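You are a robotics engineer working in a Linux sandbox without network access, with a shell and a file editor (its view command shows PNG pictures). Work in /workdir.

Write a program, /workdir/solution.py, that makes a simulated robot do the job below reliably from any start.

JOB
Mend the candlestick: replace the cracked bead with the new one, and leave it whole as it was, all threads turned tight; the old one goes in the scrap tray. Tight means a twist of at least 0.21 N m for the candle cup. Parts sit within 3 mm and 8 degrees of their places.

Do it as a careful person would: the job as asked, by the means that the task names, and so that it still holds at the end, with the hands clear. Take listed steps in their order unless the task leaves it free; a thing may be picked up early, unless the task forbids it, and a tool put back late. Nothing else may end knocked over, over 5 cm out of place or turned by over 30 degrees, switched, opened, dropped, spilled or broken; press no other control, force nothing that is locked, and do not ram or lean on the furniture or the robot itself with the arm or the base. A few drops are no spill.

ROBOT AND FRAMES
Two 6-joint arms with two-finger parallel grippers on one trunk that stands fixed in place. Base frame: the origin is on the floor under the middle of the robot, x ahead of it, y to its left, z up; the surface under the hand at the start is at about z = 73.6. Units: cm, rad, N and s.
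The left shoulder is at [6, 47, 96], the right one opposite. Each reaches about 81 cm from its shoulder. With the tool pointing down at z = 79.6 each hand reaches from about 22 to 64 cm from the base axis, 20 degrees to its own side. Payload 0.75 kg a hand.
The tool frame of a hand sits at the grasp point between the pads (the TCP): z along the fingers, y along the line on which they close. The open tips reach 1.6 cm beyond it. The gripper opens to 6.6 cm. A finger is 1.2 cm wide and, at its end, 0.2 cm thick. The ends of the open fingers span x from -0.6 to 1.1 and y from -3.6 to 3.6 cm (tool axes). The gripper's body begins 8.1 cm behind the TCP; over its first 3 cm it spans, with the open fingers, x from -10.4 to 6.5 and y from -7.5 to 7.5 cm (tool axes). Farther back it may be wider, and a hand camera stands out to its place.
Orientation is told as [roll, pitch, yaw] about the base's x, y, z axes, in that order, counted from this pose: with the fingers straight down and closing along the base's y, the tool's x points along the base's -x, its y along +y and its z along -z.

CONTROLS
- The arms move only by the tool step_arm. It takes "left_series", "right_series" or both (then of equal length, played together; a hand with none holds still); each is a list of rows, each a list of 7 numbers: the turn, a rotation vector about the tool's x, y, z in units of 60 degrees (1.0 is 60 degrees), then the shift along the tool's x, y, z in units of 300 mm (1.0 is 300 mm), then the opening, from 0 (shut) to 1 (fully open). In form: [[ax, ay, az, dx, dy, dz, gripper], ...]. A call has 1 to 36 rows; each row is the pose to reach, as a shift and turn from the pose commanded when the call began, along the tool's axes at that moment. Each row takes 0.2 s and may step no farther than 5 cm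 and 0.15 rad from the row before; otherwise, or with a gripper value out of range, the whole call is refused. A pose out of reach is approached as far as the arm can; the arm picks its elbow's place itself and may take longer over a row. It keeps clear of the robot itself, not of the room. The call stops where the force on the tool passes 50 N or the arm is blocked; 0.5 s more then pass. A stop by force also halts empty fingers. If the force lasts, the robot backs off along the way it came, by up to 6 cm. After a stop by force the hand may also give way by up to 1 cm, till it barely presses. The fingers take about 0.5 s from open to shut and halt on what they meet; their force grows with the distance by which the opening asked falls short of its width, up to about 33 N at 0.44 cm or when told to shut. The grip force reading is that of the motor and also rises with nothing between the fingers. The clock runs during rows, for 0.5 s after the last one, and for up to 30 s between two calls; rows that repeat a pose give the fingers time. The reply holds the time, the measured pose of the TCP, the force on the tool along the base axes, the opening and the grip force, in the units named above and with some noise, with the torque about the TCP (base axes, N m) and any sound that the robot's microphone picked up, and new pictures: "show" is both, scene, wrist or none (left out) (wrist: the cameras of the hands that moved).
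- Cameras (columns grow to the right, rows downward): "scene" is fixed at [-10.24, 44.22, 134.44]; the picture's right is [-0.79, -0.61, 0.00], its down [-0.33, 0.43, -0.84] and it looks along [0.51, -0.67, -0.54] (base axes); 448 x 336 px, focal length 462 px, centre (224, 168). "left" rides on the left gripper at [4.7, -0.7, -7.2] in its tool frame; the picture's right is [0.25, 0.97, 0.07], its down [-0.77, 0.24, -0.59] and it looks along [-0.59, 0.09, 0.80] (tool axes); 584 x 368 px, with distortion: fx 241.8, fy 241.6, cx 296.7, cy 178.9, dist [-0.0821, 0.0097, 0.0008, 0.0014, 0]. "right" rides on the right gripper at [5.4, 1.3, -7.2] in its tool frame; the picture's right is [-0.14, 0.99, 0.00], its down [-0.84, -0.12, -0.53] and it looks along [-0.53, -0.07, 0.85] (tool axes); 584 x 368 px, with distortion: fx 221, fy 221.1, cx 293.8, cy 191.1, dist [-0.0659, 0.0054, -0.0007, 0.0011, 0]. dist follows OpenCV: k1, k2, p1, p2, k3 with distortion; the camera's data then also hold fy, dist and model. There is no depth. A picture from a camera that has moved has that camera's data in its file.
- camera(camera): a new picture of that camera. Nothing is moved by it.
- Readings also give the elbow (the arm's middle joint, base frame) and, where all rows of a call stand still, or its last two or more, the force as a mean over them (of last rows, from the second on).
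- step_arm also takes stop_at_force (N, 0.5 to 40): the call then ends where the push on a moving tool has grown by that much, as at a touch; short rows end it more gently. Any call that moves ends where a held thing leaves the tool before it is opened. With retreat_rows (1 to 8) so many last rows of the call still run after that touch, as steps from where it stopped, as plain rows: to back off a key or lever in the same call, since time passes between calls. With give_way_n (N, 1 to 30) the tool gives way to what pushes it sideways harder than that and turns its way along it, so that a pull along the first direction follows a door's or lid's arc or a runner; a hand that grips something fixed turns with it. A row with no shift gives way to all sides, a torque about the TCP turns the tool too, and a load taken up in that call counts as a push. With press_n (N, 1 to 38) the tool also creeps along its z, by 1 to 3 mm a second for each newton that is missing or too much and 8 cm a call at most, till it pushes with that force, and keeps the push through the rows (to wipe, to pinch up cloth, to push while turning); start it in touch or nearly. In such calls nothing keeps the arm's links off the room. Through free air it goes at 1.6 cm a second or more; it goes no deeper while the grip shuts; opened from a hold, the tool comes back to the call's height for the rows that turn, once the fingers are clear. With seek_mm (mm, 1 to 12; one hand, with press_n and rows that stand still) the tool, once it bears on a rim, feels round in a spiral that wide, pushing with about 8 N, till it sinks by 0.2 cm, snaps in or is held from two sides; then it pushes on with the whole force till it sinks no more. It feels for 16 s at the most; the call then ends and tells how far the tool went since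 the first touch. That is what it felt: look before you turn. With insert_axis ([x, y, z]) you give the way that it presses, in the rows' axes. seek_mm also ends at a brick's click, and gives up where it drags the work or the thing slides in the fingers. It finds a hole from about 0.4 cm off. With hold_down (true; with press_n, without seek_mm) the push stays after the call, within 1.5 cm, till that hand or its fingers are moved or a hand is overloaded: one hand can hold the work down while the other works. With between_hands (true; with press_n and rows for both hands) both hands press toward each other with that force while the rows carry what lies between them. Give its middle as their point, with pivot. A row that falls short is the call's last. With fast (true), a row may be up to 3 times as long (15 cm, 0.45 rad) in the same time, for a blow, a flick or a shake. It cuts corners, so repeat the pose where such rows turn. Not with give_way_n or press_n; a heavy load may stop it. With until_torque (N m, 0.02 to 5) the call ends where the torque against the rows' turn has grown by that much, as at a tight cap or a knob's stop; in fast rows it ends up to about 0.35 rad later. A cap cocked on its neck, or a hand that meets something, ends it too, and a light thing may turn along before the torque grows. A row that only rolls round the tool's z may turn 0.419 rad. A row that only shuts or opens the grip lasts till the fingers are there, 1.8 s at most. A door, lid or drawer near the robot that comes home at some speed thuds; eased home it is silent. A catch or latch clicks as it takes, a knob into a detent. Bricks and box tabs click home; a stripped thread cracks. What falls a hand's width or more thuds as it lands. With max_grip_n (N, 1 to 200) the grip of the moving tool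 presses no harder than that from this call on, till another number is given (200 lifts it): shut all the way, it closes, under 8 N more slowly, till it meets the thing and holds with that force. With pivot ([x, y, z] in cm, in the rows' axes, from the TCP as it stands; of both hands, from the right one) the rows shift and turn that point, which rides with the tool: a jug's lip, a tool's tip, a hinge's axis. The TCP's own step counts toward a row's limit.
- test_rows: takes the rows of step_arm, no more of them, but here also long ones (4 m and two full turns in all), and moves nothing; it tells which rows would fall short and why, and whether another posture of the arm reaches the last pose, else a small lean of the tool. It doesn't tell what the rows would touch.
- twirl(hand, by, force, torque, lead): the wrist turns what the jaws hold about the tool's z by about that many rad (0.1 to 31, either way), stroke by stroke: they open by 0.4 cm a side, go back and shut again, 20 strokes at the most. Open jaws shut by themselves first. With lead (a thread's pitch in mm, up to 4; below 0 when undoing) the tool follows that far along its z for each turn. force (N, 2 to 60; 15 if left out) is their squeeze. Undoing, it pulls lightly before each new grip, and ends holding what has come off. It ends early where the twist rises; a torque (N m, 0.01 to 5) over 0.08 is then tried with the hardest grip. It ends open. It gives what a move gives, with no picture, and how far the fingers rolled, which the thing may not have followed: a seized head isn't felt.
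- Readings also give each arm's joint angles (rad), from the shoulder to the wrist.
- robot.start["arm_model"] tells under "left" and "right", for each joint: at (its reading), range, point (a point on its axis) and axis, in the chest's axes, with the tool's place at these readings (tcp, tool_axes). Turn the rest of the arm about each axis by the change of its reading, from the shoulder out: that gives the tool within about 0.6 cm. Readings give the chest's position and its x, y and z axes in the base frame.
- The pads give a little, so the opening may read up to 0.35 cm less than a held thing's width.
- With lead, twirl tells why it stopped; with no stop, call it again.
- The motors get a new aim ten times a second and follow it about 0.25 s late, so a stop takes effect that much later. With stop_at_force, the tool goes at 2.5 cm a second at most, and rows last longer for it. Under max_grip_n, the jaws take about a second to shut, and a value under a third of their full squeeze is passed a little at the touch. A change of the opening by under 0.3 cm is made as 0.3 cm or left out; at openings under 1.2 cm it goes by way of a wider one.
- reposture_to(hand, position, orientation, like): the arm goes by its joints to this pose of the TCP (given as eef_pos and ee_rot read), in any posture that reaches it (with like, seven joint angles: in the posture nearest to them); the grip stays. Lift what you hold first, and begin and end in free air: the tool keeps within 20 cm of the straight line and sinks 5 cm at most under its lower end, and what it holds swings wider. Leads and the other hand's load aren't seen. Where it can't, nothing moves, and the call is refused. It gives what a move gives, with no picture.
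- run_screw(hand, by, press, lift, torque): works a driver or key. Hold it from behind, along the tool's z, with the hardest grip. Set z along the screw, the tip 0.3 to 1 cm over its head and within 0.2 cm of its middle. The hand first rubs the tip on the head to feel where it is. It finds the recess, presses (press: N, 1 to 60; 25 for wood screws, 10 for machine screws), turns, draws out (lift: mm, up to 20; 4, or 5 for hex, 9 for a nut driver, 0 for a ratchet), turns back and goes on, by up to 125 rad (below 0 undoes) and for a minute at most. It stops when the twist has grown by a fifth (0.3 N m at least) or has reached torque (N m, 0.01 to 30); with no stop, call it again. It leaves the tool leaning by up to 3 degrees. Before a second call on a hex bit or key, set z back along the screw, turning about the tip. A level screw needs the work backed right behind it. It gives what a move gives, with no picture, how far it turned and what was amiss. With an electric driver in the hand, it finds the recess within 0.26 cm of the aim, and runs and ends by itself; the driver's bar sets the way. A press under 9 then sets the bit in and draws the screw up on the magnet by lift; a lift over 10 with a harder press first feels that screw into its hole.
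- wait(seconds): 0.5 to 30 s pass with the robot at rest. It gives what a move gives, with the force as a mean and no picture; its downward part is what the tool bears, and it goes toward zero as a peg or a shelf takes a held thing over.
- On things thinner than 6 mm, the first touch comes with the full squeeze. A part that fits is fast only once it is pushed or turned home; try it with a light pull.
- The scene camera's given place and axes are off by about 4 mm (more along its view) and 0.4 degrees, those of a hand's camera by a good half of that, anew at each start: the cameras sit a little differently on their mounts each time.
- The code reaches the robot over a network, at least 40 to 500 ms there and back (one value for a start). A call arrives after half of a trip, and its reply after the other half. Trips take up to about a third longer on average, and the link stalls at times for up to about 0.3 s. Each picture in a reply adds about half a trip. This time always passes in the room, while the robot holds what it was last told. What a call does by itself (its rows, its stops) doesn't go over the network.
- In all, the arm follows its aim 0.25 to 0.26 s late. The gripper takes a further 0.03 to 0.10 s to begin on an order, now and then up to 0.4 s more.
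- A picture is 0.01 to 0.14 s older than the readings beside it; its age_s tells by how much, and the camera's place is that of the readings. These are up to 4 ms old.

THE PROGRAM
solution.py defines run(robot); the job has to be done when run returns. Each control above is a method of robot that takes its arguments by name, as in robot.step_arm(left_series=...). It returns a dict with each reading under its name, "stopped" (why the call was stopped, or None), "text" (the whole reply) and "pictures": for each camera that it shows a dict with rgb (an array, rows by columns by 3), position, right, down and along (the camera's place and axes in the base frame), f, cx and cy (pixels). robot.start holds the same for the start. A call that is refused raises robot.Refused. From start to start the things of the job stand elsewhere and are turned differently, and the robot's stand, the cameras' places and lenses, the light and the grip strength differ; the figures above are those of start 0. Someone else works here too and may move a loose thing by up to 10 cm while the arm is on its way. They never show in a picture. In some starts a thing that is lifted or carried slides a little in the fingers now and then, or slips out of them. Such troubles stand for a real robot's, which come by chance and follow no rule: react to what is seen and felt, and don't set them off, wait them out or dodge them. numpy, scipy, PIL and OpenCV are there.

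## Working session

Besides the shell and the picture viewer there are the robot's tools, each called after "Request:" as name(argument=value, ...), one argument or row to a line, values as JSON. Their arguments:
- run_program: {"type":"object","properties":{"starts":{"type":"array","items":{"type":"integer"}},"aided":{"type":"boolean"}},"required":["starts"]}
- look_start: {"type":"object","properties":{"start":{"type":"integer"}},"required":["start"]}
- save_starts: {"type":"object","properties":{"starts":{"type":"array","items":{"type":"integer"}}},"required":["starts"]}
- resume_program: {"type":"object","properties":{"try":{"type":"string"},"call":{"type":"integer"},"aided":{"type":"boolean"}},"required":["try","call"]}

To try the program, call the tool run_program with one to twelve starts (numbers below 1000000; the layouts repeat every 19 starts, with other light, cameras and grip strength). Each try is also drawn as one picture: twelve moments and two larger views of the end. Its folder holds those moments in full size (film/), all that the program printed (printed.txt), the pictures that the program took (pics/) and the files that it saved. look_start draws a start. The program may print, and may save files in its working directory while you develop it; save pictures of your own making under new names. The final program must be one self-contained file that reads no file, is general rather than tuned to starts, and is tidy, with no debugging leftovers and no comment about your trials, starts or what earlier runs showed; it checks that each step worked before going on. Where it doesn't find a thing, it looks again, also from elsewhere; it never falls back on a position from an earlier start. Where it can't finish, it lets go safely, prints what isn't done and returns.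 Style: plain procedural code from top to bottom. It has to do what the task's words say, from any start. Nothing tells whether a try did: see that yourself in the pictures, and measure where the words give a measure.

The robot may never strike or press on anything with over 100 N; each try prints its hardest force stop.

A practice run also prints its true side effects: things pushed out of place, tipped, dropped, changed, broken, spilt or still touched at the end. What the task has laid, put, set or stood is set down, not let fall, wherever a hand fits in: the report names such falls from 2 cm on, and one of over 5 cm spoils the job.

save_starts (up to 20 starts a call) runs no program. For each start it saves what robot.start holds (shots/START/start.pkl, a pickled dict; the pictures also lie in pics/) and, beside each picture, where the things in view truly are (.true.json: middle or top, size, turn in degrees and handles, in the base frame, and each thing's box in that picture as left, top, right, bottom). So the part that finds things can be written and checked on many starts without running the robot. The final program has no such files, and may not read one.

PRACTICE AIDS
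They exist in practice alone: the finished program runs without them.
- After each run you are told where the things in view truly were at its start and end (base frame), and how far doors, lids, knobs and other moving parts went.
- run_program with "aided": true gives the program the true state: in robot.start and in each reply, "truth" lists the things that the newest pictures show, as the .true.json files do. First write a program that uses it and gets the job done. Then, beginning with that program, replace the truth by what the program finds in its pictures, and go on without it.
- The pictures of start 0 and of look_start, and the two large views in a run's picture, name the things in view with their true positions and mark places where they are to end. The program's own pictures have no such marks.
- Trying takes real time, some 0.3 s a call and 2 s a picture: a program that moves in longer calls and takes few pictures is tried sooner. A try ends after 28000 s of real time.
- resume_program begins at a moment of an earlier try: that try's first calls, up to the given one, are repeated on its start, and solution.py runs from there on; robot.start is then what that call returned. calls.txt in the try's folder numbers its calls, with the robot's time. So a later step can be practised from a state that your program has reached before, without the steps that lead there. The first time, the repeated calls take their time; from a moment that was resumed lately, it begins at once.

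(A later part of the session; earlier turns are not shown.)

Request:
run_program(
  starts=[1152,1031,1071,1138,1092,1121,1069,1081,1107,1033,1134,1054],
)

```text
start 1152: the program ran to its end; ended at 1153 s after 538 calls; force stops 0; side effects: none; picture: runs/032_start1152/film.png
truly, at the start (base frame, cm): candlestick foot middle [37.9, -8.4, 80.9], turned -120.0 degrees; brass spacer middle [37.9, -8.4, 77.7], turned -120.0 degrees; large blue bead middle [37.9, -8.4, 79.5], turned -120.0 degrees; new bead middle [36.2, 2.8, 75.9], turned -100.0 degrees; large blue bead middle [37.9, -8.4, 85.1], turned -120.0 degrees; candle cup middle [37.9, -8.4, 88.3], turned -120.0 degrees; cracked bead middle [37.9, -8.4, 82.3], turned -120.0 degrees; scrap tray top [37.6, -21.8, 74.8], turned -93.0 degrees; label middle [35.3, 22.4, 78.6], turned -90.0 degrees; label feeder middle [41.5, 22.4, 78.4], turned -90.0 degrees; repair board middle [35.6, -11.0, 74.0], turned -86.0 degrees; scrap tray middle [37.6, -21.8, 75.7], turned -93.0 degrees; candlestick leaflet middle [62.5, 0.6, 86.8], turned -92.0 degrees; mailer right lid wing middle [36.0, 39.5, 73.6], turned to 0.0 degrees (shut 90.0, open 0.0); mailer right back ear middle [28.4, 42.1, 73.6], turned to 0.0 degrees (shut 90.0, open 0.0); mailer right inner wall middle [18.7, 39.3, 73.6], turned to -0.0 degrees (shut 90.0, open 0.0)
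truly, at the end (base frame, cm): candlestick foot middle [38.0, -8.1, 80.9], turned -122.0 degrees; brass spacer middle [38.0, -8.1, 77.7], turned -122.0 degrees; large blue bead middle [38.0, -8.1, 79.5], turned -122.0 degrees; new bead middle [38.0, -8.1, 82.3], turned -53.0 degrees; large blue bead middle [38.0, -8.1, 85.1], turned -121.0 degrees; candle cup middle [38.0, -8.1, 88.3], turned 148.0 degrees; cracked bead middle [37.6, -21.5, 76.3], turned -161.0 degrees; scrap tray top [37.6, -21.7, 74.8], turned -93.0 degrees; mailer lid middle [39.9, 48.4, 73.6], turned to -0.0 degrees (shut 90.0, open 0.0); mailer tuck flap middle [46.6, 45.4, 73.6], turned to -0.0 degrees (shut 90.0, open 0.0); mailer back wall middle [32.9, 51.6, 73.6], turned to -0.0 degrees (shut 90.0, open 0.0); label middle [35.3, 22.4, 78.6], turned -90.0 degrees; mailer left lid wing middle [44.0, 57.2, 73.6], turned to 0.0 degrees (shut 90.0, open 0.0); label feeder middle [41.5, 22.4, 78.4], turned -90.0 degrees; mailer middle [25.8, 54.8, 73.6], turned -114.0 degrees; scrap tray middle [37.6, -21.7, 75.7], turned -93.0 degrees
truly, parts that move: mailer right lid wing turns from 90 (shut) to 0 (open) degrees: 0 at the start, 0 to 0 on the way, 0 at the end; mailer right back ear turns from 90 (shut) to 0 (open) degrees: 0 at the start, 0 to 0 on the way, 0 at the end; mailer right inner wall turns from 90 (shut) to 0 (open) degrees: -0 at the start, -0 to -0 on the way, -0 at the end; mailer right outer wall turns from 90 (shut) to 0 (open) degrees: -0 at the start, -0 to -0 on the way, -0 at the end; mailer lid turns from 90 (shut) to 0 (open) degrees: -0 at the start, -0 to -0 on the way, -0 at the end; mailer tuck flap turns from 90 (shut) to 0 (open) degrees: -0 at the start, -0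 to -0 on the way, -0 at the end; mailer back wall turns from 90 (shut) to 0 (open) degrees: -0 at the start, -0 to -0 on the way, -0 at the end; mailer left lid wing turns from 90 (shut) to 0 (open) degrees: 0 at the start, 0 to 0 on the way, 0 at the end
The candlestick is mended.
real 1052 cpu 26

start 1031: the program ran to its end; ended at 1068 s after 521 calls; force stops 0; side effects: none; picture: runs/032_start1031/film.png
truly, at the start (base frame, cm): candlestick foot middle [39.5, -8.2, 80.8], turned -66.0 degrees; brass spacer middle [39.5, -8.2, 77.6], turned -66.0 degrees; large blue bead middle [39.5, -8.2, 79.4], turned -66.0 degrees; new bead middle [33.1, 4.0, 75.9], turned -80.0 degrees; large blue bead middle [39.5, -8.2, 84.9], turned -66.0 degrees; candle cup middle [39.5, -8.2, 88.1], turned -66.0 degrees; cracked bead middle [39.5, -8.2, 82.2], turned -66.0 degrees; scrap tray top [36.9, -28.8, 74.8], turned -11.0 degrees; scrap tray middle [36.9, -28.8, 75.7], turned -11.0 degrees; repair board middle [33.1, -11.0, 74.0], turned -88.0 degrees; label middle [34.5, 22.8, 78.6], turned -86.0 degrees; label feeder middle [40.7, 23.2, 78.5], turned -86.0 degrees; candlestick leaflet middle [67.2, -14.4, 86.8], turned -89.0 degrees
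truly, at the end (base frame, cm): candlestick foot middle [39.8, -7.6, 80.8], turned -69.0 degrees; brass spacer middle [39.9, -7.6, 77.6], turned -69.0 degrees; large blue bead middle [39.8, -7.6, 79.4], turned -69.0 degrees; new bead middle [39.9, -7.6, 82.2], turned -38.0 degrees; large blue bead middle [39.8, -7.6, 84.9], turned -69.0 degrees; candle cup middle [39.8, -7.6, 88.1], turned 37.0 degrees; cracked bead middle [37.0, -28.8, 76.3], turned -23.0 degrees; scrap tray top [36.9, -28.8, 74.8], turned -11.0 degrees; scrap tray middle [36.9, -28.8, 75.7], turned -11.0 degrees; label middle [34.5, 22.8, 78.6], turned -86.0 degrees; label feeder middle [40.7, 23.2, 78.5], turned -86.0 degrees; mailer leaflet middle [67.6, 53.4, 86.8], turned -86.0 degrees; repair board middle [33.1, -10.9, 74.0], turned -88.0 degrees
truly, parts that move: mailer right inner wall turns from 90 (shut) to 0 (open) degrees: -0 at the start, -0 to -0 on the way, -0 at the end; mailer right front ear turns from 90 (shut) to 0 (open) degrees: -0 at the start, -0 to -0 on the way, -0 at the end; mailer right wall top turns from 90 (shut) to 0 (open) degrees: -0 at the start, -0 to -0 on the way, -0 at the end; mailer right outer wall turns from 90 (shut) to 0 (open) degrees: -0 at the start, -0 to -0 on the way, -0 at the end; mailer back wall turns from 90 (shut) to 0 (open) degrees: -0 at the start, -0 to -0 on the way, -0 at the end; mailer right back ear turns from 90 (shut) to 0 (open) degrees: 0 at the start, 0 to 0 on the way, 0 at the end; mailer right lid wing turns from 90 (shut) to 0 (open) degrees: 0 at the start, 0 to 0 on the way, 0 at the end; mailer lid turns from 90 (shut) to 0 (open) degrees: -0 at the start, -0 to -0 on the way, -0 at the end
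Trying to find the candlestick: the views of the candlestick disagree.
The candlestick is mended.
real 919 cpu 21

start 1071: the program ran to its end; ended at 1186 s after 483 calls; force stops 0; side effects: none; picture: runs/032_start1071/film.png
truly, at the start (base frame, cm): candlestick foot middle [36.0, -12.9, 82.0], turned -59.0 degrees; brass spacer middle [36.0, -12.9, 78.9], turned -59.0 degrees; large blue bead middle [36.0, -12.9, 80.6], turned -59.0 degrees; new bead middle [32.2, 3.4, 77.1], turned -81.0 degrees; large blue bead middle [36.0, -12.9, 86.2], turned -59.0 degrees; candle cup middle [36.0, -12.9, 89.3], turned -59.0 degrees; cracked bead middle [36.0, -12.9, 83.4], turned -59.0 degrees; scrap tray top [36.9, -26.5, 76.0], turned 159.0 degrees; repair board middle [33.7, -11.5, 75.2], turned -87.0 degrees; label middle [33.8, 25.8, 79.9], turned -86.0 degrees; label feeder middle [40.0, 26.3, 79.8], turned -86.0 degrees; candlestick leaflet middle [66.3, -0.4, 88.1], turned -82.0 degrees; scrap tray middle [36.9, -26.5, 77.0], turned 159.0 degrees
truly, at the end (base frame, cm): candlestick foot middle [36.5, -12.4, 82.0], turned -61.0 degrees; brass spacer middle [36.5, -12.4, 78.9], turned -61.0 degrees; large blue bead middle [36.5, -12.4, 80.6], turned -61.0 degrees; new bead middle [36.5, -12.4, 83.4], turned -38.0 degrees; large blue bead middle [36.5, -12.4, 86.2], turned 151.0 degrees; candle cup middle [36.5, -12.4, 89.3], turned 164.0 degrees; cracked bead middle [37.2, -26.3, 77.5], turned -69.0 degrees; scrap tray top [37.0, -26.4, 76.0], turned 159.0 degrees; label middle [33.8, 25.8, 79.9], turned -86.0 degrees; label feeder middle [40.0, 26.3, 79.8], turned -86.0 degrees; scrap tray middle [37.0, -26.4, 77.0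], turned 159.0 degrees; repair board middle [33.8, -11.5, 75.2], turned -87.0 degrees
truly, parts that move: mailer right lid wing turns from 90 (shut) to 0 (open) degrees: 0 at the start, 0 to 0 on the way, 0 at the end; mailer front wall turns from 90 (shut) to 0 (open) degrees: 0 at the start, 0 to 0 on the way, 0 at the end; mailer lid turns from 90 (shut) to 0 (open) degrees: -0 at the start, -0 to -0 on the way, -0 at the end; mailer right inner wall turns from 90 (shut) to 0 (open) degrees: -0 at the start, -0 to -0 on the way, -0 at the end; mailer right outer wall turns from 90 (shut) to 0 (open) degrees: -0 at the start, -0 to -0 on the way, -0 at the end; mailer right back ear turns from 90 (shut) to 0 (open) degrees: 0 at the start, 0 to 0 on the way, 0 at the end; mailer right front ear turns from 90 (shut) to 0 (open) degrees: -0 at the start, -0 to -0 on the way, -0 at the end; mailer right wall top turns from 90 (shut) to 0 (open) degrees: -0 at the start, -0 to -0 on the way, -0 at the end
The candlestick is mended.
real 1018 cpu 18

start 1138: the program ran to its end; ended at 1069 s after 523 calls; force stops 0; side effects: none; picture: runs/032_start1138/film.png
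truly, at the start (base frame, cm): candlestick foot middle [44.5, -7.2, 81.7], turned -118.0 degrees; brass spacer middle [44.5, -7.2, 78.6], turned -118.0 degrees; large blue bead middle [44.5, -7.2, 80.3], turned -118.0 degrees; new bead middle [42.3, 5.6, 76.8], turned -87.0 degrees; large blue bead middle [44.5, -7.2, 85.9], turned -118.0 degrees; candle cup middle [44.5, -7.2, 89.0], turned -118.0 degrees; cracked bead middle [44.5, -7.2, 83.1], turned -118.0 degrees; scrap tray top [51.5, -22.4, 75.7], turned 15.0 degrees; repair board middle [43.0, -9.4, 74.9], turned -76.0 degrees; label middle [40.5, 27.7, 79.6], turned -86.0 degrees; scrap tray middle [51.5, -22.4, 76.7], turned 15.0 degrees; label feeder middle [46.7, 28.1, 79.4], turned -86.0 degrees; mailer right lid wing middle [42.2, 40.1, 74.6], turned to 0.0 degrees (shut 90.0, open 0.0)
truly, at the end (base frame, cm): candlestick foot middle [44.0, -7.4, 81.7], turned -116.0 degrees; brass spacer middle [43.9, -7.4, 78.6], turned -116.0 degrees; large blue bead middle [43.9, -7.3, 80.3], turned -116.0 degrees; new bead middle [43.9, -7.4, 83.1], turned -72.0 degrees; large blue bead middle [43.9, -7.4, 85.9], turned -83.0 degrees; candle cup middle [44.0, -7.4, 89.0], turned -166.0 degrees; cracked bead middle [51.2, -22.8, 77.2], turned -69.0 degrees; scrap tray top [51.6, -22.3, 75.7], turned 15.0 degrees; label middle [40.5, 27.7, 79.6], turned -86.0 degrees; mailer right back ear middle [35.5, 44.5, 74.6], turned to 0.0 degrees (shut 90.0, open 0.0); mailer right lid wing middle [42.2, 40.1, 74.6], turned to 0.0 degrees (shut 90.0, open 0.0); mailer right outer wall middle [29.1, 48.8, 74.6], turned to -0.0 degrees (shut 90.0, open 0.0); mailer back wall middle [42.3, 52.6, 74.6], turned to -0.0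 degrees (shut 90.0, open 0.0); mailer right inner wall middle [25.5, 44.3, 74.6], turned to -0.0 degrees (shut 90.0, open 0.0); label feeder middle [46.7, 28.1, 79.4], turned -86.0 degrees; mailer lid middle [48.3, 47.7, 74.6], turned to -0.0 degrees (shut 90.0, open 0.0)
truly, parts that move: mailer right lid wing turns from 90 (shut) to 0 (open) degrees: 0 at the start, 0 to 0 on the way, 0 at the end; mailer right back ear turns from 90 (shut) to 0 (open) degrees: 0 at the start, 0 to 0 on the way, 0 at the end; mailer right inner wall turns from 90 (shut) to 0 (open) degrees: -0 at the start, -0 to -0 on the way, -0 at the end; mailer right wall top turns from 90 (shut) to 0 (open) degrees: -0 at the start, -0 to -0 on the way, -0 at the end; mailer tuck flap turns from 90 (shut) to 0 (open) degrees: -0 at the start, -0 to -0 on the way, -0 at the end; mailer right outer wall turns from 90 (shut) to 0 (open) degrees: -0 at the start, -0 to -0 on the way, -0 at the end; mailer back wall turns from 90 (shut) to 0 (open) degrees: -0 at the start, -0 to -0 on the way, -0 at the end; mailer lid turns from 90 (shut) to 0 (open) degrees: -0 at the start, -0 to -0 on the way, -0 at the end
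Trying to thread the blue bead: the blue bead isn't where it lay.
The candlestick is mended.
real 941 cpu 19

start 1092: the program ran to its end; ended at 1317 s after 600 calls; force stops 0; side effects: none; picture: runs/032_start1092/film.png
truly, at the start (base frame, cm): candlestick foot middle [47.6, 8.5, 82.2], turned -27.0 degrees; brass spacer middle [47.6, 8.5, 78.9], turned -27.0 degrees; large blue bead middle [47.6, 8.5, 80.7], turned -27.0 degrees; new bead middle [40.1, 16.0, 77.2], turned -58.0 degrees; large blue bead middle [47.6, 8.5, 86.4], turned -27.0 degrees; candle cup middle [47.6, 8.5, 89.6], turned -27.0 degrees; cracked bead middle [47.6, 8.5, 83.6], turned -27.0 degrees; scrap tray top [52.1, -6.9, 76.0], turned 48.0 degrees; label middle [28.4, 29.8, 79.8], turned -50.0 degrees; label feeder middle [33.2, 33.8, 79.7], turned -50.0 degrees; scrap tray middle [52.1, -6.9, 76.9], turned 48.0 degrees; repair board middle [46.9, 3.1, 75.2], turned -54.0 degrees; mailer right inner wall middle [26.1, 39.4, 74.9], turned to -0.0 degrees (shut 90.0, open 0.0); mailer right front ear middle [16.6, 36.1, 74.9], turned to -0.0 degrees (shut 90.0, open 0.0); mailer right wall top middle [23.6, 40.8, 74.9], turned to -0.0 degrees (shut 90.0, open 0.0)
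truly, at the end (base frame, cm): candlestick foot middle [48.0, 8.6, 82.2], turned -66.0 degrees; brass spacer middle [48.0, 8.6, 78.9], turned -66.0 degrees; large blue bead middle [48.0, 8.6, 80.7], turned -66.0 degrees; new bead middle [48.0, 8.5, 83.5], turned 175.0 degrees; large blue bead middle [48.0, 8.5, 86.4], turned -67.0 degrees; candle cup middle [48.0, 8.6, 89.6], turned -129.0 degrees; cracked bead middle [51.9, -7.1, 77.6], turned -131.0 degrees; scrap tray top [52.2, -7.0, 76.0], turned 47.0 degrees; label feeder middle [33.2, 33.8, 79.7], turned -50.0 degrees; label middle [28.4, 29.8, 79.8], turned -50.0 degrees; mailer right inner wall middle [26.1, 39.4, 74.9], turned to -0.0 degrees (shut 90.0, open 0.0); mailer right wall top middle [23.6, 40.8, 74.9], turned to -0.0 degrees (shut 90.0, open 0.0); mailer right back ear middle [24.3, 49.3, 74.9], turned to 0.0 degrees (shut 90.0, open 0.0); mailer right outer wall middle [21.1, 42.3, 74.9], turned to -0.0 degrees (shut 90.0, open 0.0); mailer right lid wing middle [27.7, 56.6, 74.9], turned to 0.0 degrees (shut 90.0, open 0.0); mailer right front ear middle [16.6, 36.1, 74.9], turned to -0.0 degrees (shut 90.0, open 0.0)
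truly, parts that move: mailer right inner wall turns from 90 (shut) to 0 (open) degrees: -0 at the start, -0 to -0 on the way, -0 at the end; mailer right front ear turns from 90 (shut) to 0 (open) degrees: -0 at the start, -0 to -0 on the way, -0 at the end; mailer right wall top turns from 90 (shut) to 0 (open) degrees: -0 at the start, -0 to -0 on the way, -0 at the end; mailer right outer wall turns from 90 (shut) to 0 (open) degrees: -0 at the start, -0 to -0 on the way, -0 at the end; mailer right back ear turns from 90 (shut) to 0 (open) degrees: 0 at the start, 0 to 0 on the way, 0 at the end; mailer right lid wing turns from 90 (shut) to 0 (open) degrees: 0 at the start, 0 to 0 on the way, 0 at the end; mailer back wall turns from 90 (shut) to 0 (open) degrees: -0 at the start, -0 to -0 on the way, -0 at the end; mailer front wall turns from 90 (shut) to 0 (open) degrees: 0 at the start, 0 to 0 on the way, 0 at the end
The candlestick is mended.
real 1104 cpu 21

start 1121: the program ran to its end; ended at 1243 s after 488 calls; force stops 0; side effects: none; picture: runs/032_start1121/film.png
truly, at the start (base frame, cm): candlestick foot middle [38.2, -2.8, 81.2], turned -94.0 degrees; brass spacer middle [38.2, -2.8, 77.9], turned -94.0 degrees; large blue bead middle [38.2, -2.8, 79.7], turned -94.0 degrees; new bead middle [33.7, 9.5, 76.0], turned -90.0 degrees; large blue bead middle [38.2, -2.8, 85.6], turned -94.0 degrees; candle cup middle [38.2, -2.8, 88.9], turned -94.0 degrees; cracked bead middle [38.2, -2.8, 82.7], turned -94.0 degrees; scrap tray top [33.2, -20.6, 74.9], turned 98.0 degrees; scrap tray middle [33.2, -20.6, 75.8], turned 98.0 degrees; label middle [32.6, 27.7, 78.7], turned -85.0 degrees; label feeder middle [38.7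, 28.2, 78.6], turned -85.0 degrees; repair board middle [33.0, -4.7, 74.0], turned -93.0 degrees; candlestick leaflet middle [67.0, -7.4, 86.9], turned -91.0 degrees; mailer right lid wing middle [29.4, 40.8, 73.7], turned to 0.0 degrees (shut 90.0, open 0.0); mailer tuck flap middle [41.6, 41.0, 73.7], turned to -0.0 degrees (shut 90.0, open 0.0); mailer lid middle [37.1, 46.8, 73.7], turned to -0.0 degrees (shut 90.0, open 0.0)
truly, at the end (base frame, cm): candlestick foot middle [38.6, -2.2, 81.2], turned -98.0 degrees; brass spacer middle [38.6, -2.2, 77.9], turned -98.0 degrees; large blue bead middle [38.6, -2.2, 79.7], turned -98.0 degrees; new bead middle [38.6, -2.2, 82.6], turned -73.0 degrees; large blue bead middle [38.6, -2.2, 85.6], turned -99.0 degrees; candle cup middle [38.6, -2.2, 88.9], turned 174.0 degrees; cracked bead middle [33.5, -20.5, 76.4], turned -103.0 degrees; scrap tray top [33.6, -20.3, 74.9], turned 98.0 degrees; label feeder middle [38.7, 28.2, 78.6], turned -85.0 degrees; mailer tuck flap middle [41.6, 41.0, 73.7], turned to -0.0 degrees (shut 90.0, open 0.0); mailer lid middle [37.1, 46.8, 73.7], turned to -0.0 degrees (shut 90.0, open 0.0); mailer right lid wing middle [29.4, 40.8, 73.7], turned to 0.0 degrees (shut 90.0, open 0.0); mailer left lid wing middle [45.0, 52.6, 73.7], turned to 0.0 degrees (shut 90.0, open 0.0); mailer back wall middle [32.5, 53.0, 73.7], turned to -0.0 degrees (shut 90.0, open 0.0); mailer left back ear middle [40.8, 59.5, 73.7], turned to 0.0 degrees (shut 90.0, open 0.0); mailer middle [27.8, 59.2, 73.7], turned -143.0 degrees
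truly, parts that move: mailer right lid wing turns from 90 (shut) to 0 (open) degrees: 0 at the start, 0 to 0 on the way, 0 at the end; mailer tuck flap turns from 90 (shut) to 0 (open) degrees: -0 at the start, -0 to -0 on the way, -0 at the end; mailer lid turns from 90 (shut) to 0 (open) degrees: -0 at the start, -0 to -0 on the way, -0 at the end; mailer right back ear turns from 90 (shut) to 0 (open) degrees: 0 at the start, 0 to 0 on the way, 0 at the end; mailer back wall turns from 90 (shut) to 0 (open) degrees: -0 at the start, -0 to -0 on the way, -0 at the end; mailer left lid wing turns from 90 (shut) to 0 (open) degrees: 0 at the start, 0 to 0 on the way, 0 at the end; mailer left back ear turns from 90 (shut) to 0 (open) degrees: 0 at the start, 0 to 0 on the way, 0 at the end
The candlestick is mended.
real 1091 cpu 19

start 1069: the program ran to its end; ended at 1135 s after 530 calls; force stops 0; side effects: none; picture: runs/032_start1069/film.png
truly, at the start (base frame, cm): candlestick foot middle [39.5, -8.2, 80.8], turned -66.0 degrees; brass spacer middle [39.5, -8.2, 77.6], turned -66.0 degrees; large blue bead middle [39.5, -8.2, 79.4], turned -66.0 degrees; new bead middle [33.1, 4.0, 75.9], turned -80.0 degrees; large blue bead middle [39.5, -8.2, 84.9], turned -66.0 degrees; candle cup middle [39.5, -8.2, 88.1], turned -66.0 degrees; cracked bead middle [39.5, -8.2, 82.2], turned -66.0 degrees; scrap tray top [36.9, -28.8, 74.8], turned -11.0 degrees; scrap tray middle [36.9, -28.8, 75.7], turned -11.0 degrees; label middle [34.5, 22.8, 78.6], turned -86.0 degrees; repair board middle [33.1, -11.0, 74.0], turned -89.0 degrees; label feeder middle [40.7, 23.2, 78.5], turned -86.0 degrees; candlestick leaflet middle [67.2,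 -14.4, 86.8], turned -89.0 degrees
truly, at the end (base frame, cm): candlestick foot middle [39.0, -7.5, 80.8], turned 119.0 degrees; brass spacer middle [39.0, -7.5, 77.6], turned 119.0 degrees; large blue bead middle [39.0, -7.5, 79.4], turned 119.0 degrees; new bead middle [39.0, -7.5, 82.2], turned 147.0 degrees; large blue bead middle [39.0, -7.5, 84.9], turned 119.0 degrees; candle cup middle [39.0, -7.5, 88.1], turned 12.0 degrees; cracked bead middle [37.0, -28.7, 76.3], turned -21.0 degrees; scrap tray top [36.9, -28.6, 74.8], turned -11.0 degrees; scrap tray middle [36.9, -28.6, 75.7], turned -11.0 degrees; label middle [34.5, 22.8, 78.6], turned -86.0 degrees; label feeder middle [40.7, 23.2, 78.5], turned -86.0 degrees; repair board middle [33.1, -10.8, 74.0], turned -89.0 degrees
truly, parts that move: mailer right inner wall turns from 90 (shut) to 0 (open) degrees: -0 at the start, -0 to -0 on the way, -0 at the end; mailer right front ear turns from 90 (shut) to 0 (open) degrees: -0 at the start, -0 to -0 on the way, -0 at the end; mailer right wall top turns from 90 (shut) to 0 (open) degrees: -0 at the start, -0 to -0 on the way, -0 at the end; mailer right outer wall turns from 90 (shut) to 0 (open) degrees: -0 at the start, -0 to -0 on the way, -0 at the end; mailer right back ear turns from 90 (shut) to 0 (open) degrees: 0 at the start, 0 to 0 on the way, 0 at the end; mailer right lid wing turns from 90 (shut) to 0 (open) degrees: 0 at the start, 0 to 0 on the way, 0 at the end; mailer front wall turns from 90 (shut) to 0 (open) degrees: 0 at the start, 0 to 0 on the way, 0 at the end; mailer lid turns from 90 (shut) to 0 (open) degrees: -0 at the start, -0 to -0 on the way, -0 at the end
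The candlestick is mended.
real 1087 cpu 20

start 1081: the program ran to its end; ended at 1096 s after 498 calls; force stops 0; side effects: none; picture: runs/032_start1081/film.png
truly, at the start (base frame, cm): candlestick foot middle [44.5, -7.2, 81.7], turned -118.0 degrees; brass spacer middle [44.5, -7.2, 78.6], turned -118.0 degrees; large blue bead middle [44.5, -7.2, 80.3], turned -118.0 degrees; new bead middle [42.3, 5.6, 76.8], turned -87.0 degrees; large blue bead middle [44.5, -7.2, 85.9], turned -118.0 degrees; candle cup middle [44.5, -7.2, 89.0], turned -118.0 degrees; cracked bead middle [44.5, -7.2, 83.1], turned -118.0 degrees; scrap tray top [51.5, -22.4, 75.7], turned 15.0 degrees; label middle [40.5, 27.7, 79.6], turned -86.0 degrees; scrap tray middle [51.5, -22.4, 76.7], turned 15.0 degrees; repair board middle [43.0, -9.4, 74.9], turned -76.0 degrees; label feeder middle [46.7, 28.1, 79.4], turned -86.0 degrees; mailer right lid wing middle [42.2, 40.1, 74.6], turned to 0.0 degrees (shut 90.0, open 0.0); mailer right back ear middle [35.5, 44.5, 74.6], turned to 0.0 degrees (shut 90.0, open 0.0)
truly, at the end (base frame, cm): candlestick foot middle [44.7, -7.1, 81.7], turned -118.0 degrees; brass spacer middle [44.7, -7.2, 78.6], turned -118.0 degrees; large blue bead middle [44.7, -7.1, 80.3], turned -118.0 degrees; new bead middle [44.7, -7.1, 83.1], turned -70.0 degrees; large blue bead middle [44.7, -7.1, 85.9], turned -119.0 degrees; candle cup middle [44.7, -7.1, 89.0], turned -147.0 degrees; cracked bead middle [51.6, -22.5, 77.2], turned -72.0 degrees; scrap tray top [51.5, -22.3, 75.7], turned 15.0 degrees; label middle [40.5, 27.7, 79.6], turned -86.0 degrees; label feeder middle [46.7, 28.1, 79.4], turned -86.0 degrees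; scrap tray middle [51.5, -22.3, 76.7], turned 15.0 degrees; repair board middle [43.1, -9.3, 74.9], turned -76.0 degrees; mailer leaflet middle [73.5, 58.5, 87.8], turned -86.0 degrees
truly, parts that move: mailer right lid wing turns from 90 (shut) to 0 (open) degrees: 0 at the start, 0 to 0 on the way, 0 at the end; mailer right back ear turns from 90 (shut) to 0 (open) degrees: 0 at the start, 0 to 0 on the way, 0 at the end; mailer right inner wall turns from 90 (shut) to 0 (open) degrees: -0 at the start, -0 to -0 on the way, -0 at the end; mailer right wall top turns from 90 (shut) to 0 (open) degrees: -0 at the start, -0 to -0 on the way, -0 at the end; mailer tuck flap turns from 90 (shut) to 0 (open) degrees: -0 at the start, -0 to -0 on the way, -0 at the end; mailer back wall turns from 90 (shut) to 0 (open) degrees: -0 at the start, -0 to -0 on the way, -0 at the end; mailer right outer wall turns from 90 (shut) to 0 (open) degrees: -0 at the start, -0 to -0 on the way, -0 at the end; mailer lid turns from 90 (shut) to 0 (open) degrees: -0 at the start, -0 to -0 on the way, -0 at the end
The candlestick is mended.
real 1021 cpu 18

start 1107: the program ran to its end; ended at 1221 s after 566 calls; force stops 0; side effects: none; picture: runs/032_start1107/film.png
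truly, at the start (base frame, cm): candlestick foot middle [39.5, -8.2, 80.8], turned -66.0 degrees; brass spacer middle [39.5, -8.2, 77.6], turned -66.0 degrees; large blue bead middle [39.5, -8.2, 79.4], turned -66.0 degrees; new bead middle [33.1, 4.0, 75.9], turned -80.0 degrees; large blue bead middle [39.5, -8.2, 84.9], turned -66.0 degrees; candle cup middle [39.5, -8.2, 88.1], turned -66.0 degrees; cracked bead middle [39.5, -8.2, 82.2], turned -66.0 degrees; scrap tray top [36.9, -28.8, 74.8], turned -11.0 degrees; label middle [34.5, 22.8, 78.6], turned -86.0 degrees; scrap tray middle [36.9, -28.8, 75.7], turned -11.0 degrees; repair board middle [33.1, -11.0, 74.0], turned -88.0 degrees; label feeder middle [40.7, 23.2, 78.5], turned -86.0 degrees; candlestick leaflet middle [67.2, -14.4, 86.8], turned -89.0 degrees; mailer right inner wall middle [36.4, 38.8, 73.7], turned to -0.0 degrees (shut 90.0, open 0.0); mailer right wall top middle [35.2, 41.3, 73.7], turned to -0.0 degrees (shut 90.0, open 0.0)
truly, at the end (base frame, cm): candlestick foot middle [39.6, -8.2, 80.8], turned -107.0 degrees; brass spacer middle [39.6, -8.2, 77.6], turned -106.0 degrees; large blue bead middle [39.6, -8.2, 79.4], turned -106.0 degrees; new bead middle [39.6, -8.2, 82.2], turned -72.0 degrees; large blue bead middle [39.5, -8.3, 84.9], turned -106.0 degrees; candle cup middle [39.6, -8.2, 88.1], turned -27.0 degrees; cracked bead middle [37.1, -28.9, 76.3], turned -25.0 degrees; scrap tray top [36.9, -28.7, 74.8], turned -11.0 degrees; mailer right outer wall middle [33.9, 44.0, 73.7], turned to -0.0 degrees (shut 90.0, open 0.0); mailer right back ear middle [40.4, 48.0, 73.7], turned to 0.0 degrees (shut 90.0, open 0.0); scrap tray middle [36.9, -28.7, 75.7],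 turned -11.0 degrees; label middle [34.5, 22.8, 78.6], turned -86.0 degrees; mailer right lid wing middle [47.3, 52.2, 73.7], turned to 0.0 degrees (shut 90.0, open 0.0); mailer middle [29.0, 54.1, 73.7], turned -64.0 degrees; mailer back wall middle [36.0, 57.6, 73.7], turned to -0.0 degrees (shut 90.0, open 0.0); label feeder middle [40.7, 23.2, 78.5], turned -86.0 degrees
truly, parts that move: mailer right inner wall turns from 90 (shut) to 0 (open) degrees: -0 at the start, -0 to -0 on the way, -0 at the end; mailer right wall top turns from 90 (shut) to 0 (open) degrees: -0 at the start, -0 to -0 on the way, -0 at the end; mailer right front ear turns from 90 (shut) to 0 (open) degrees: -0 at the start, -0 to -0 on the way, -0 at the end; mailer right outer wall turns from 90 (shut) to 0 (open) degrees: -0 at the start, -0 to -0 on the way, -0 at the end; mailer right back ear turns from 90 (shut) to 0 (open) degrees: 0 at the start, 0 to 0 on the way, 0 at the end; mailer right lid wing turns from 90 (shut) to 0 (open) degrees: 0 at the start, 0 to 0 on the way, 0 at the end; mailer back wall turns from 90 (shut) to 0 (open) degrees: -0 at the start, -0 to -0 on the way, -0 at the end
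Trying to find the candlestick: the views of the candlestick disagree.
Trying to find the candlestick: the views of the candlestick disagree.
Trying to screw the cup on tight: the cup isn't where it lay.
The candlestick is mended.
real 1033 cpu 23

start 1033: the program ran to its end; ended at 1148 s after 460 calls; force stops 0; side effects: none; picture: runs/032_start1033/film.png
truly, at the start (base frame, cm): candlestick foot middle [36.0, -12.9, 82.0], turned -59.0 degrees; brass spacer middle [36.0, -12.9, 78.9], turned -59.0 degrees; large blue bead middle [36.0, -12.9, 80.6], turned -59.0 degrees; new bead middle [32.2, 3.4, 77.1], turned -81.0 degrees; large blue bead middle [36.0, -12.9, 86.2], turned -59.0 degrees; candle cup middle [36.0, -12.9, 89.3], turned -59.0 degrees; cracked bead middle [36.0, -12.9, 83.4], turned -59.0 degrees; scrap tray top [36.9, -26.5, 76.0], turned 159.0 degrees; repair board middle [33.7, -11.5, 75.2], turned -87.0 degrees; label middle [33.8, 25.8, 79.9], turned -86.0 degrees; label feeder middle [40.0, 26.3, 79.8], turned -86.0 degrees; candlestick leaflet middle [66.3, -0.4, 88.1], turned -82.0 degrees; scrap tray middle [36.9, -26.5, 77.0], turned 159.0 degrees
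truly, at the end (base frame, cm): candlestick foot middle [36.3, -12.7, 82.0], turned -60.0 degrees; brass spacer middle [36.3, -12.7, 78.9], turned -60.0 degrees; large blue bead middle [36.3, -12.7, 80.6], turned -60.0 degrees; new bead middle [36.3, -12.7, 83.4], turned -35.0 degrees; large blue bead middle [36.3, -12.6, 86.2], turned -60.0 degrees; candle cup middle [36.3, -12.7, 89.3], turned -74.0 degrees; cracked bead middle [37.4, -26.3, 77.5], turned -73.0 degrees; scrap tray top [37.0, -26.4, 76.0], turned 159.0 degrees; label middle [33.8, 25.8, 79.9], turned -86.0 degrees; label feeder middle [40.0, 26.3, 79.8], turned -86.0 degrees; scrap tray middle [37.0, -26.4, 77.0], turned 159.0 degrees; mailer leaflet middle [66.5, 56.9, 88.1], turned -86.0 degrees; repair board middle [33.8, -11.5, 75.2], turned -87.0 degrees
truly, parts that move: mailer right inner wall turns from 90 (shut) to 0 (open) degrees: -0 at the start, -0 to -0 on the way, -0 at the end; mailer right front ear turns from 90 (shut) to 0 (open) degrees: -0 at the start, -0 to -0 on the way, -0 at the end; mailer right wall top turns from 90 (shut) to 0 (open) degrees: -0 at the start, -0 to -0 on the way, -0 at the end; mailer right back ear turns from 90 (shut) to 0 (open) degrees: 0 at the start, 0 to 0 on the way, 0 at the end; mailer right lid wing turns from 90 (shut) to 0 (open) degrees: 0 at the start, 0 to 0 on the way, 0 at the end; mailer front wall turns from 90 (shut) to 0 (open) degrees: 0 at the start, 0 to 0 on the way, 0 at the end; mailer right outer wall turns from 90 (shut) to 0 (open) degrees: -0 at the start, -0 to -0 on the way, -0 at the end; mailer tuck flap turns from 90 (shut) to 0 (open) degrees: -0 at the start, -0 to -0 on the way, -0 at the end
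The candlestick is mended.
real 965 cpu 20

start 1134: the program ran to its end; ended at 999 s after 498 calls; force stops 0; side effects: none; picture: runs/032_start1134/film.png
truly, at the start (base frame, cm): candlestick foot middle [40.1, -7.8, 80.6], turned -41.0 degrees; brass spacer middle [40.1, -7.8, 77.2], turned -41.0 degrees; large blue bead middle [40.1, -7.8, 79.1], turned -41.0 degrees; new bead middle [35.0, 1.5, 75.4], turned -74.0 degrees; large blue bead middle [40.1, -7.8, 84.9], turned -41.0 degrees; candle cup middle [40.1, -7.8, 88.2], turned -41.0 degrees; cracked bead middle [40.1, -7.8, 82.0], turned -41.0 degrees; scrap tray top [43.6, -28.7, 74.3], turned 106.0 degrees; label middle [35.2, 23.6, 78.1], turned -86.0 degrees; repair board middle [36.3, -13.9, 73.5], turned -83.0 degrees; scrap tray middle [43.6, -28.7, 75.2], turned 106.0 degrees; label feeder middle [41.4, 24.1, 78.0], turned -86.0 degrees; mailer right inner wall middle [18.9, 31.7, 73.2], turned to -0.0 degrees (shut 90.0, open 0.0)
truly, at the end (base frame, cm): candlestick foot middle [40.0, -7.8, 80.6], turned -41.0 degrees; brass spacer middle [40.0, -7.8, 77.2], turned -41.0 degrees; large blue bead middle [39.9, -7.8, 79.1], turned -41.0 degrees; new bead middle [39.9, -7.8, 82.0], turned -27.0 degrees; large blue bead middle [40.0, -7.8, 84.9], turned -41.0 degrees; candle cup middle [40.0, -7.8, 88.2], turned -75.0 degrees; cracked bead middle [43.9, -28.7, 75.8], turned -59.0 degrees; scrap tray top [43.6, -28.6, 74.3], turned 106.0 degrees; mailer lid middle [38.2, 44.3, 73.2], turned to -0.0 degrees (shut 90.0, open 0.0); mailer tuck flap middle [45.3, 42.5, 73.2], turned to -0.0 degrees (shut 90.0, open 0.0); mailer right lid wing middle [35.9,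 34.8, 73.2], turned to 0.0 degrees (shut 90.0, open 0.0); label middle [35.2, 23.6, 78.1], turned -86.0 degrees; mailer right back ear middle [27.9, 36.1, 73.2], turned to 0.0 degrees (shut 90.0, open 0.0); scrap tray middle [43.6, -28.6, 75.2], turned 106.0 degrees; mailer right outer wall middle [20.3, 37.3, 73.2], turned to -0.0 degrees (shut 90.0, open 0.0); mailer right inner wall middle [18.9, 31.7, 73.2], turned to -0.0 degrees (shut 90.0, open 0.0)
truly, parts that move: mailer right inner wall turns from 90 (shut) to 0 (open) degrees: -0 at the start, -0 to -0 on the way, -0 at the end; mailer right lid wing turns from 90 (shut) to 0 (open) degrees: 0 at the start, 0 to 0 on the way, 0 at the end; mailer right back ear turns from 90 (shut) to 0 (open) degrees: 0 at the start, 0 to 0 on the way, 0 at the end; mailer right wall top turns from 90 (shut) to 0 (open) degrees: -0 at the start, -0 to -0 on the way, -0 at the end; mailer right outer wall turns from 90 (shut) to 0 (open) degrees: -0 at the start, -0 to -0 on the way, -0 at the end; mailer lid turns from 90 (shut) to 0 (open) degrees: -0 at the start, -0 to -0 on the way, -0 at the end; mailer tuck flap turns from 90 (shut) to 0 (open) degrees: -0 at the start, -0 to -0 on the way, -0 at the end; mailer back wall turns from 90 (shut) to 0 (open) degrees: -0 at the start, -0 to -0 on the way, -0 at the end
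The candlestick is mended.
real 868 cpu 17

start 1054: the program ran to its end; ended at 1326 s after 611 calls; force stops 0; side effects: none; picture: runs/032_start1054/film.png
truly, at the start (base frame, cm): candlestick foot middle [47.6, 8.5, 82.2], turned -27.0 degrees; brass spacer middle [47.6, 8.5, 78.9], turned -27.0 degrees; large blue bead middle [47.6, 8.5, 80.7], turned -27.0 degrees; new bead middle [40.1, 16.0, 77.2], turned -58.0 degrees; large blue bead middle [47.6, 8.5, 86.4], turned -27.0 degrees; candle cup middle [47.6, 8.5, 89.6], turned -27.0 degrees; cracked bead middle [47.6, 8.5, 83.6], turned -27.0 degrees; scrap tray top [52.1, -6.9, 76.0], turned 48.0 degrees; scrap tray middle [52.1, -6.9, 76.9], turned 48.0 degrees; repair board middle [46.9, 3.1, 75.2], turned -54.0 degrees; label middle [28.4, 29.8, 79.8], turned -50.0 degrees; label feeder middle [33.2, 33.8, 79.7], turned -50.0 degrees; mailer right inner wall middle [26.1, 39.4, 74.9], turned to -0.0 degrees (shut 90.0, open 0.0); mailer right front ear middle [16.6, 36.1, 74.9], turned to -0.0 degrees (shut 90.0, open 0.0); mailer right wall top middle [23.6, 40.8, 74.9], turned to -0.0 degrees (shut 90.0, open 0.0); mailer right outer wall middle [21.1, 42.3, 74.9], turned to -0.0 degrees (shut 90.0, open 0.0)
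truly, at the end (base frame, cm): candlestick foot middle [48.1, 8.9, 82.2], turned -37.0 degrees; brass spacer middle [48.1, 9.0, 78.9], turned -37.0 degrees; large blue bead middle [48.1, 9.0, 80.7], turned -37.0 degrees; new bead middle [48.1, 8.9, 83.5], turned -157.0 degrees; large blue bead middle [48.1, 8.9, 86.4], turned 53.0 degrees; candle cup middle [48.1, 8.9, 89.6], turned -103.0 degrees; cracked bead middle [52.2, -7.0, 77.6], turned -41.0 degrees; scrap tray top [52.2, -7.0, 76.0], turned 47.0 degrees; label feeder middle [33.2, 33.8, 79.7], turned -50.0 degrees; label middle [28.4, 29.8, 79.8], turned -50.0 degrees; mailer right inner wall middle [26.1, 39.4, 74.9], turned to -0.0 degrees (shut 90.0, open 0.0); mailer right wall top middle [23.6, 40.8, 74.9], turned to -0.0 degrees (shut 90.0, open 0.0); mailer right back ear middle [24.3, 49.3, 74.9], turned to 0.0 degrees (shut 90.0, open 0.0); mailer right outer wall middle [21.1, 42.3, 74.9], turned to -0.0 degrees (shut 90.0, open 0.0); mailer right lid wing middle [27.7, 56.6, 74.9], turned to 0.0 degrees (shut 90.0, open 0.0); mailer right front ear middle [16.6, 36.1, 74.9], turned to -0.0 degrees (shut 90.0, open 0.0)
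truly, parts that move: mailer right inner wall turns from 90 (shut) to 0 (open) degrees: -0 at the start, -0 to -0 on the way, -0 at the end; mailer right front ear turns from 90 (shut) to 0 (open) degrees: -0 at the start, -0 to -0 on the way, -0 at the end; mailer right wall top turns from 90 (shut) to 0 (open) degrees: -0 at the start, -0 to -0 on the way, -0 at the end; mailer right outer wall turns from 90 (shut) to 0 (open) degrees: -0 at the start, -0 to -0 on the way, -0 at the end; mailer right back ear turns from 90 (shut) to 0 (open) degrees: 0 at the start, 0 to 0 on the way, 0 at the end; mailer right lid wing turns from 90 (shut) to 0 (open) degrees: 0 at the start, 0 to 0 on the way, 0 at the end; mailer tuck flap turns from 90 (shut) to 0 (open) degrees: -0 at the start, -0 to -0 on the way, -0 at the end; mailer front wall turns from 90 (shut) to 0 (open) degrees: 0 at the start, 0 to 0 on the way, 0 at the end
The candlestick is mended.
real 1103 cpu 22
```

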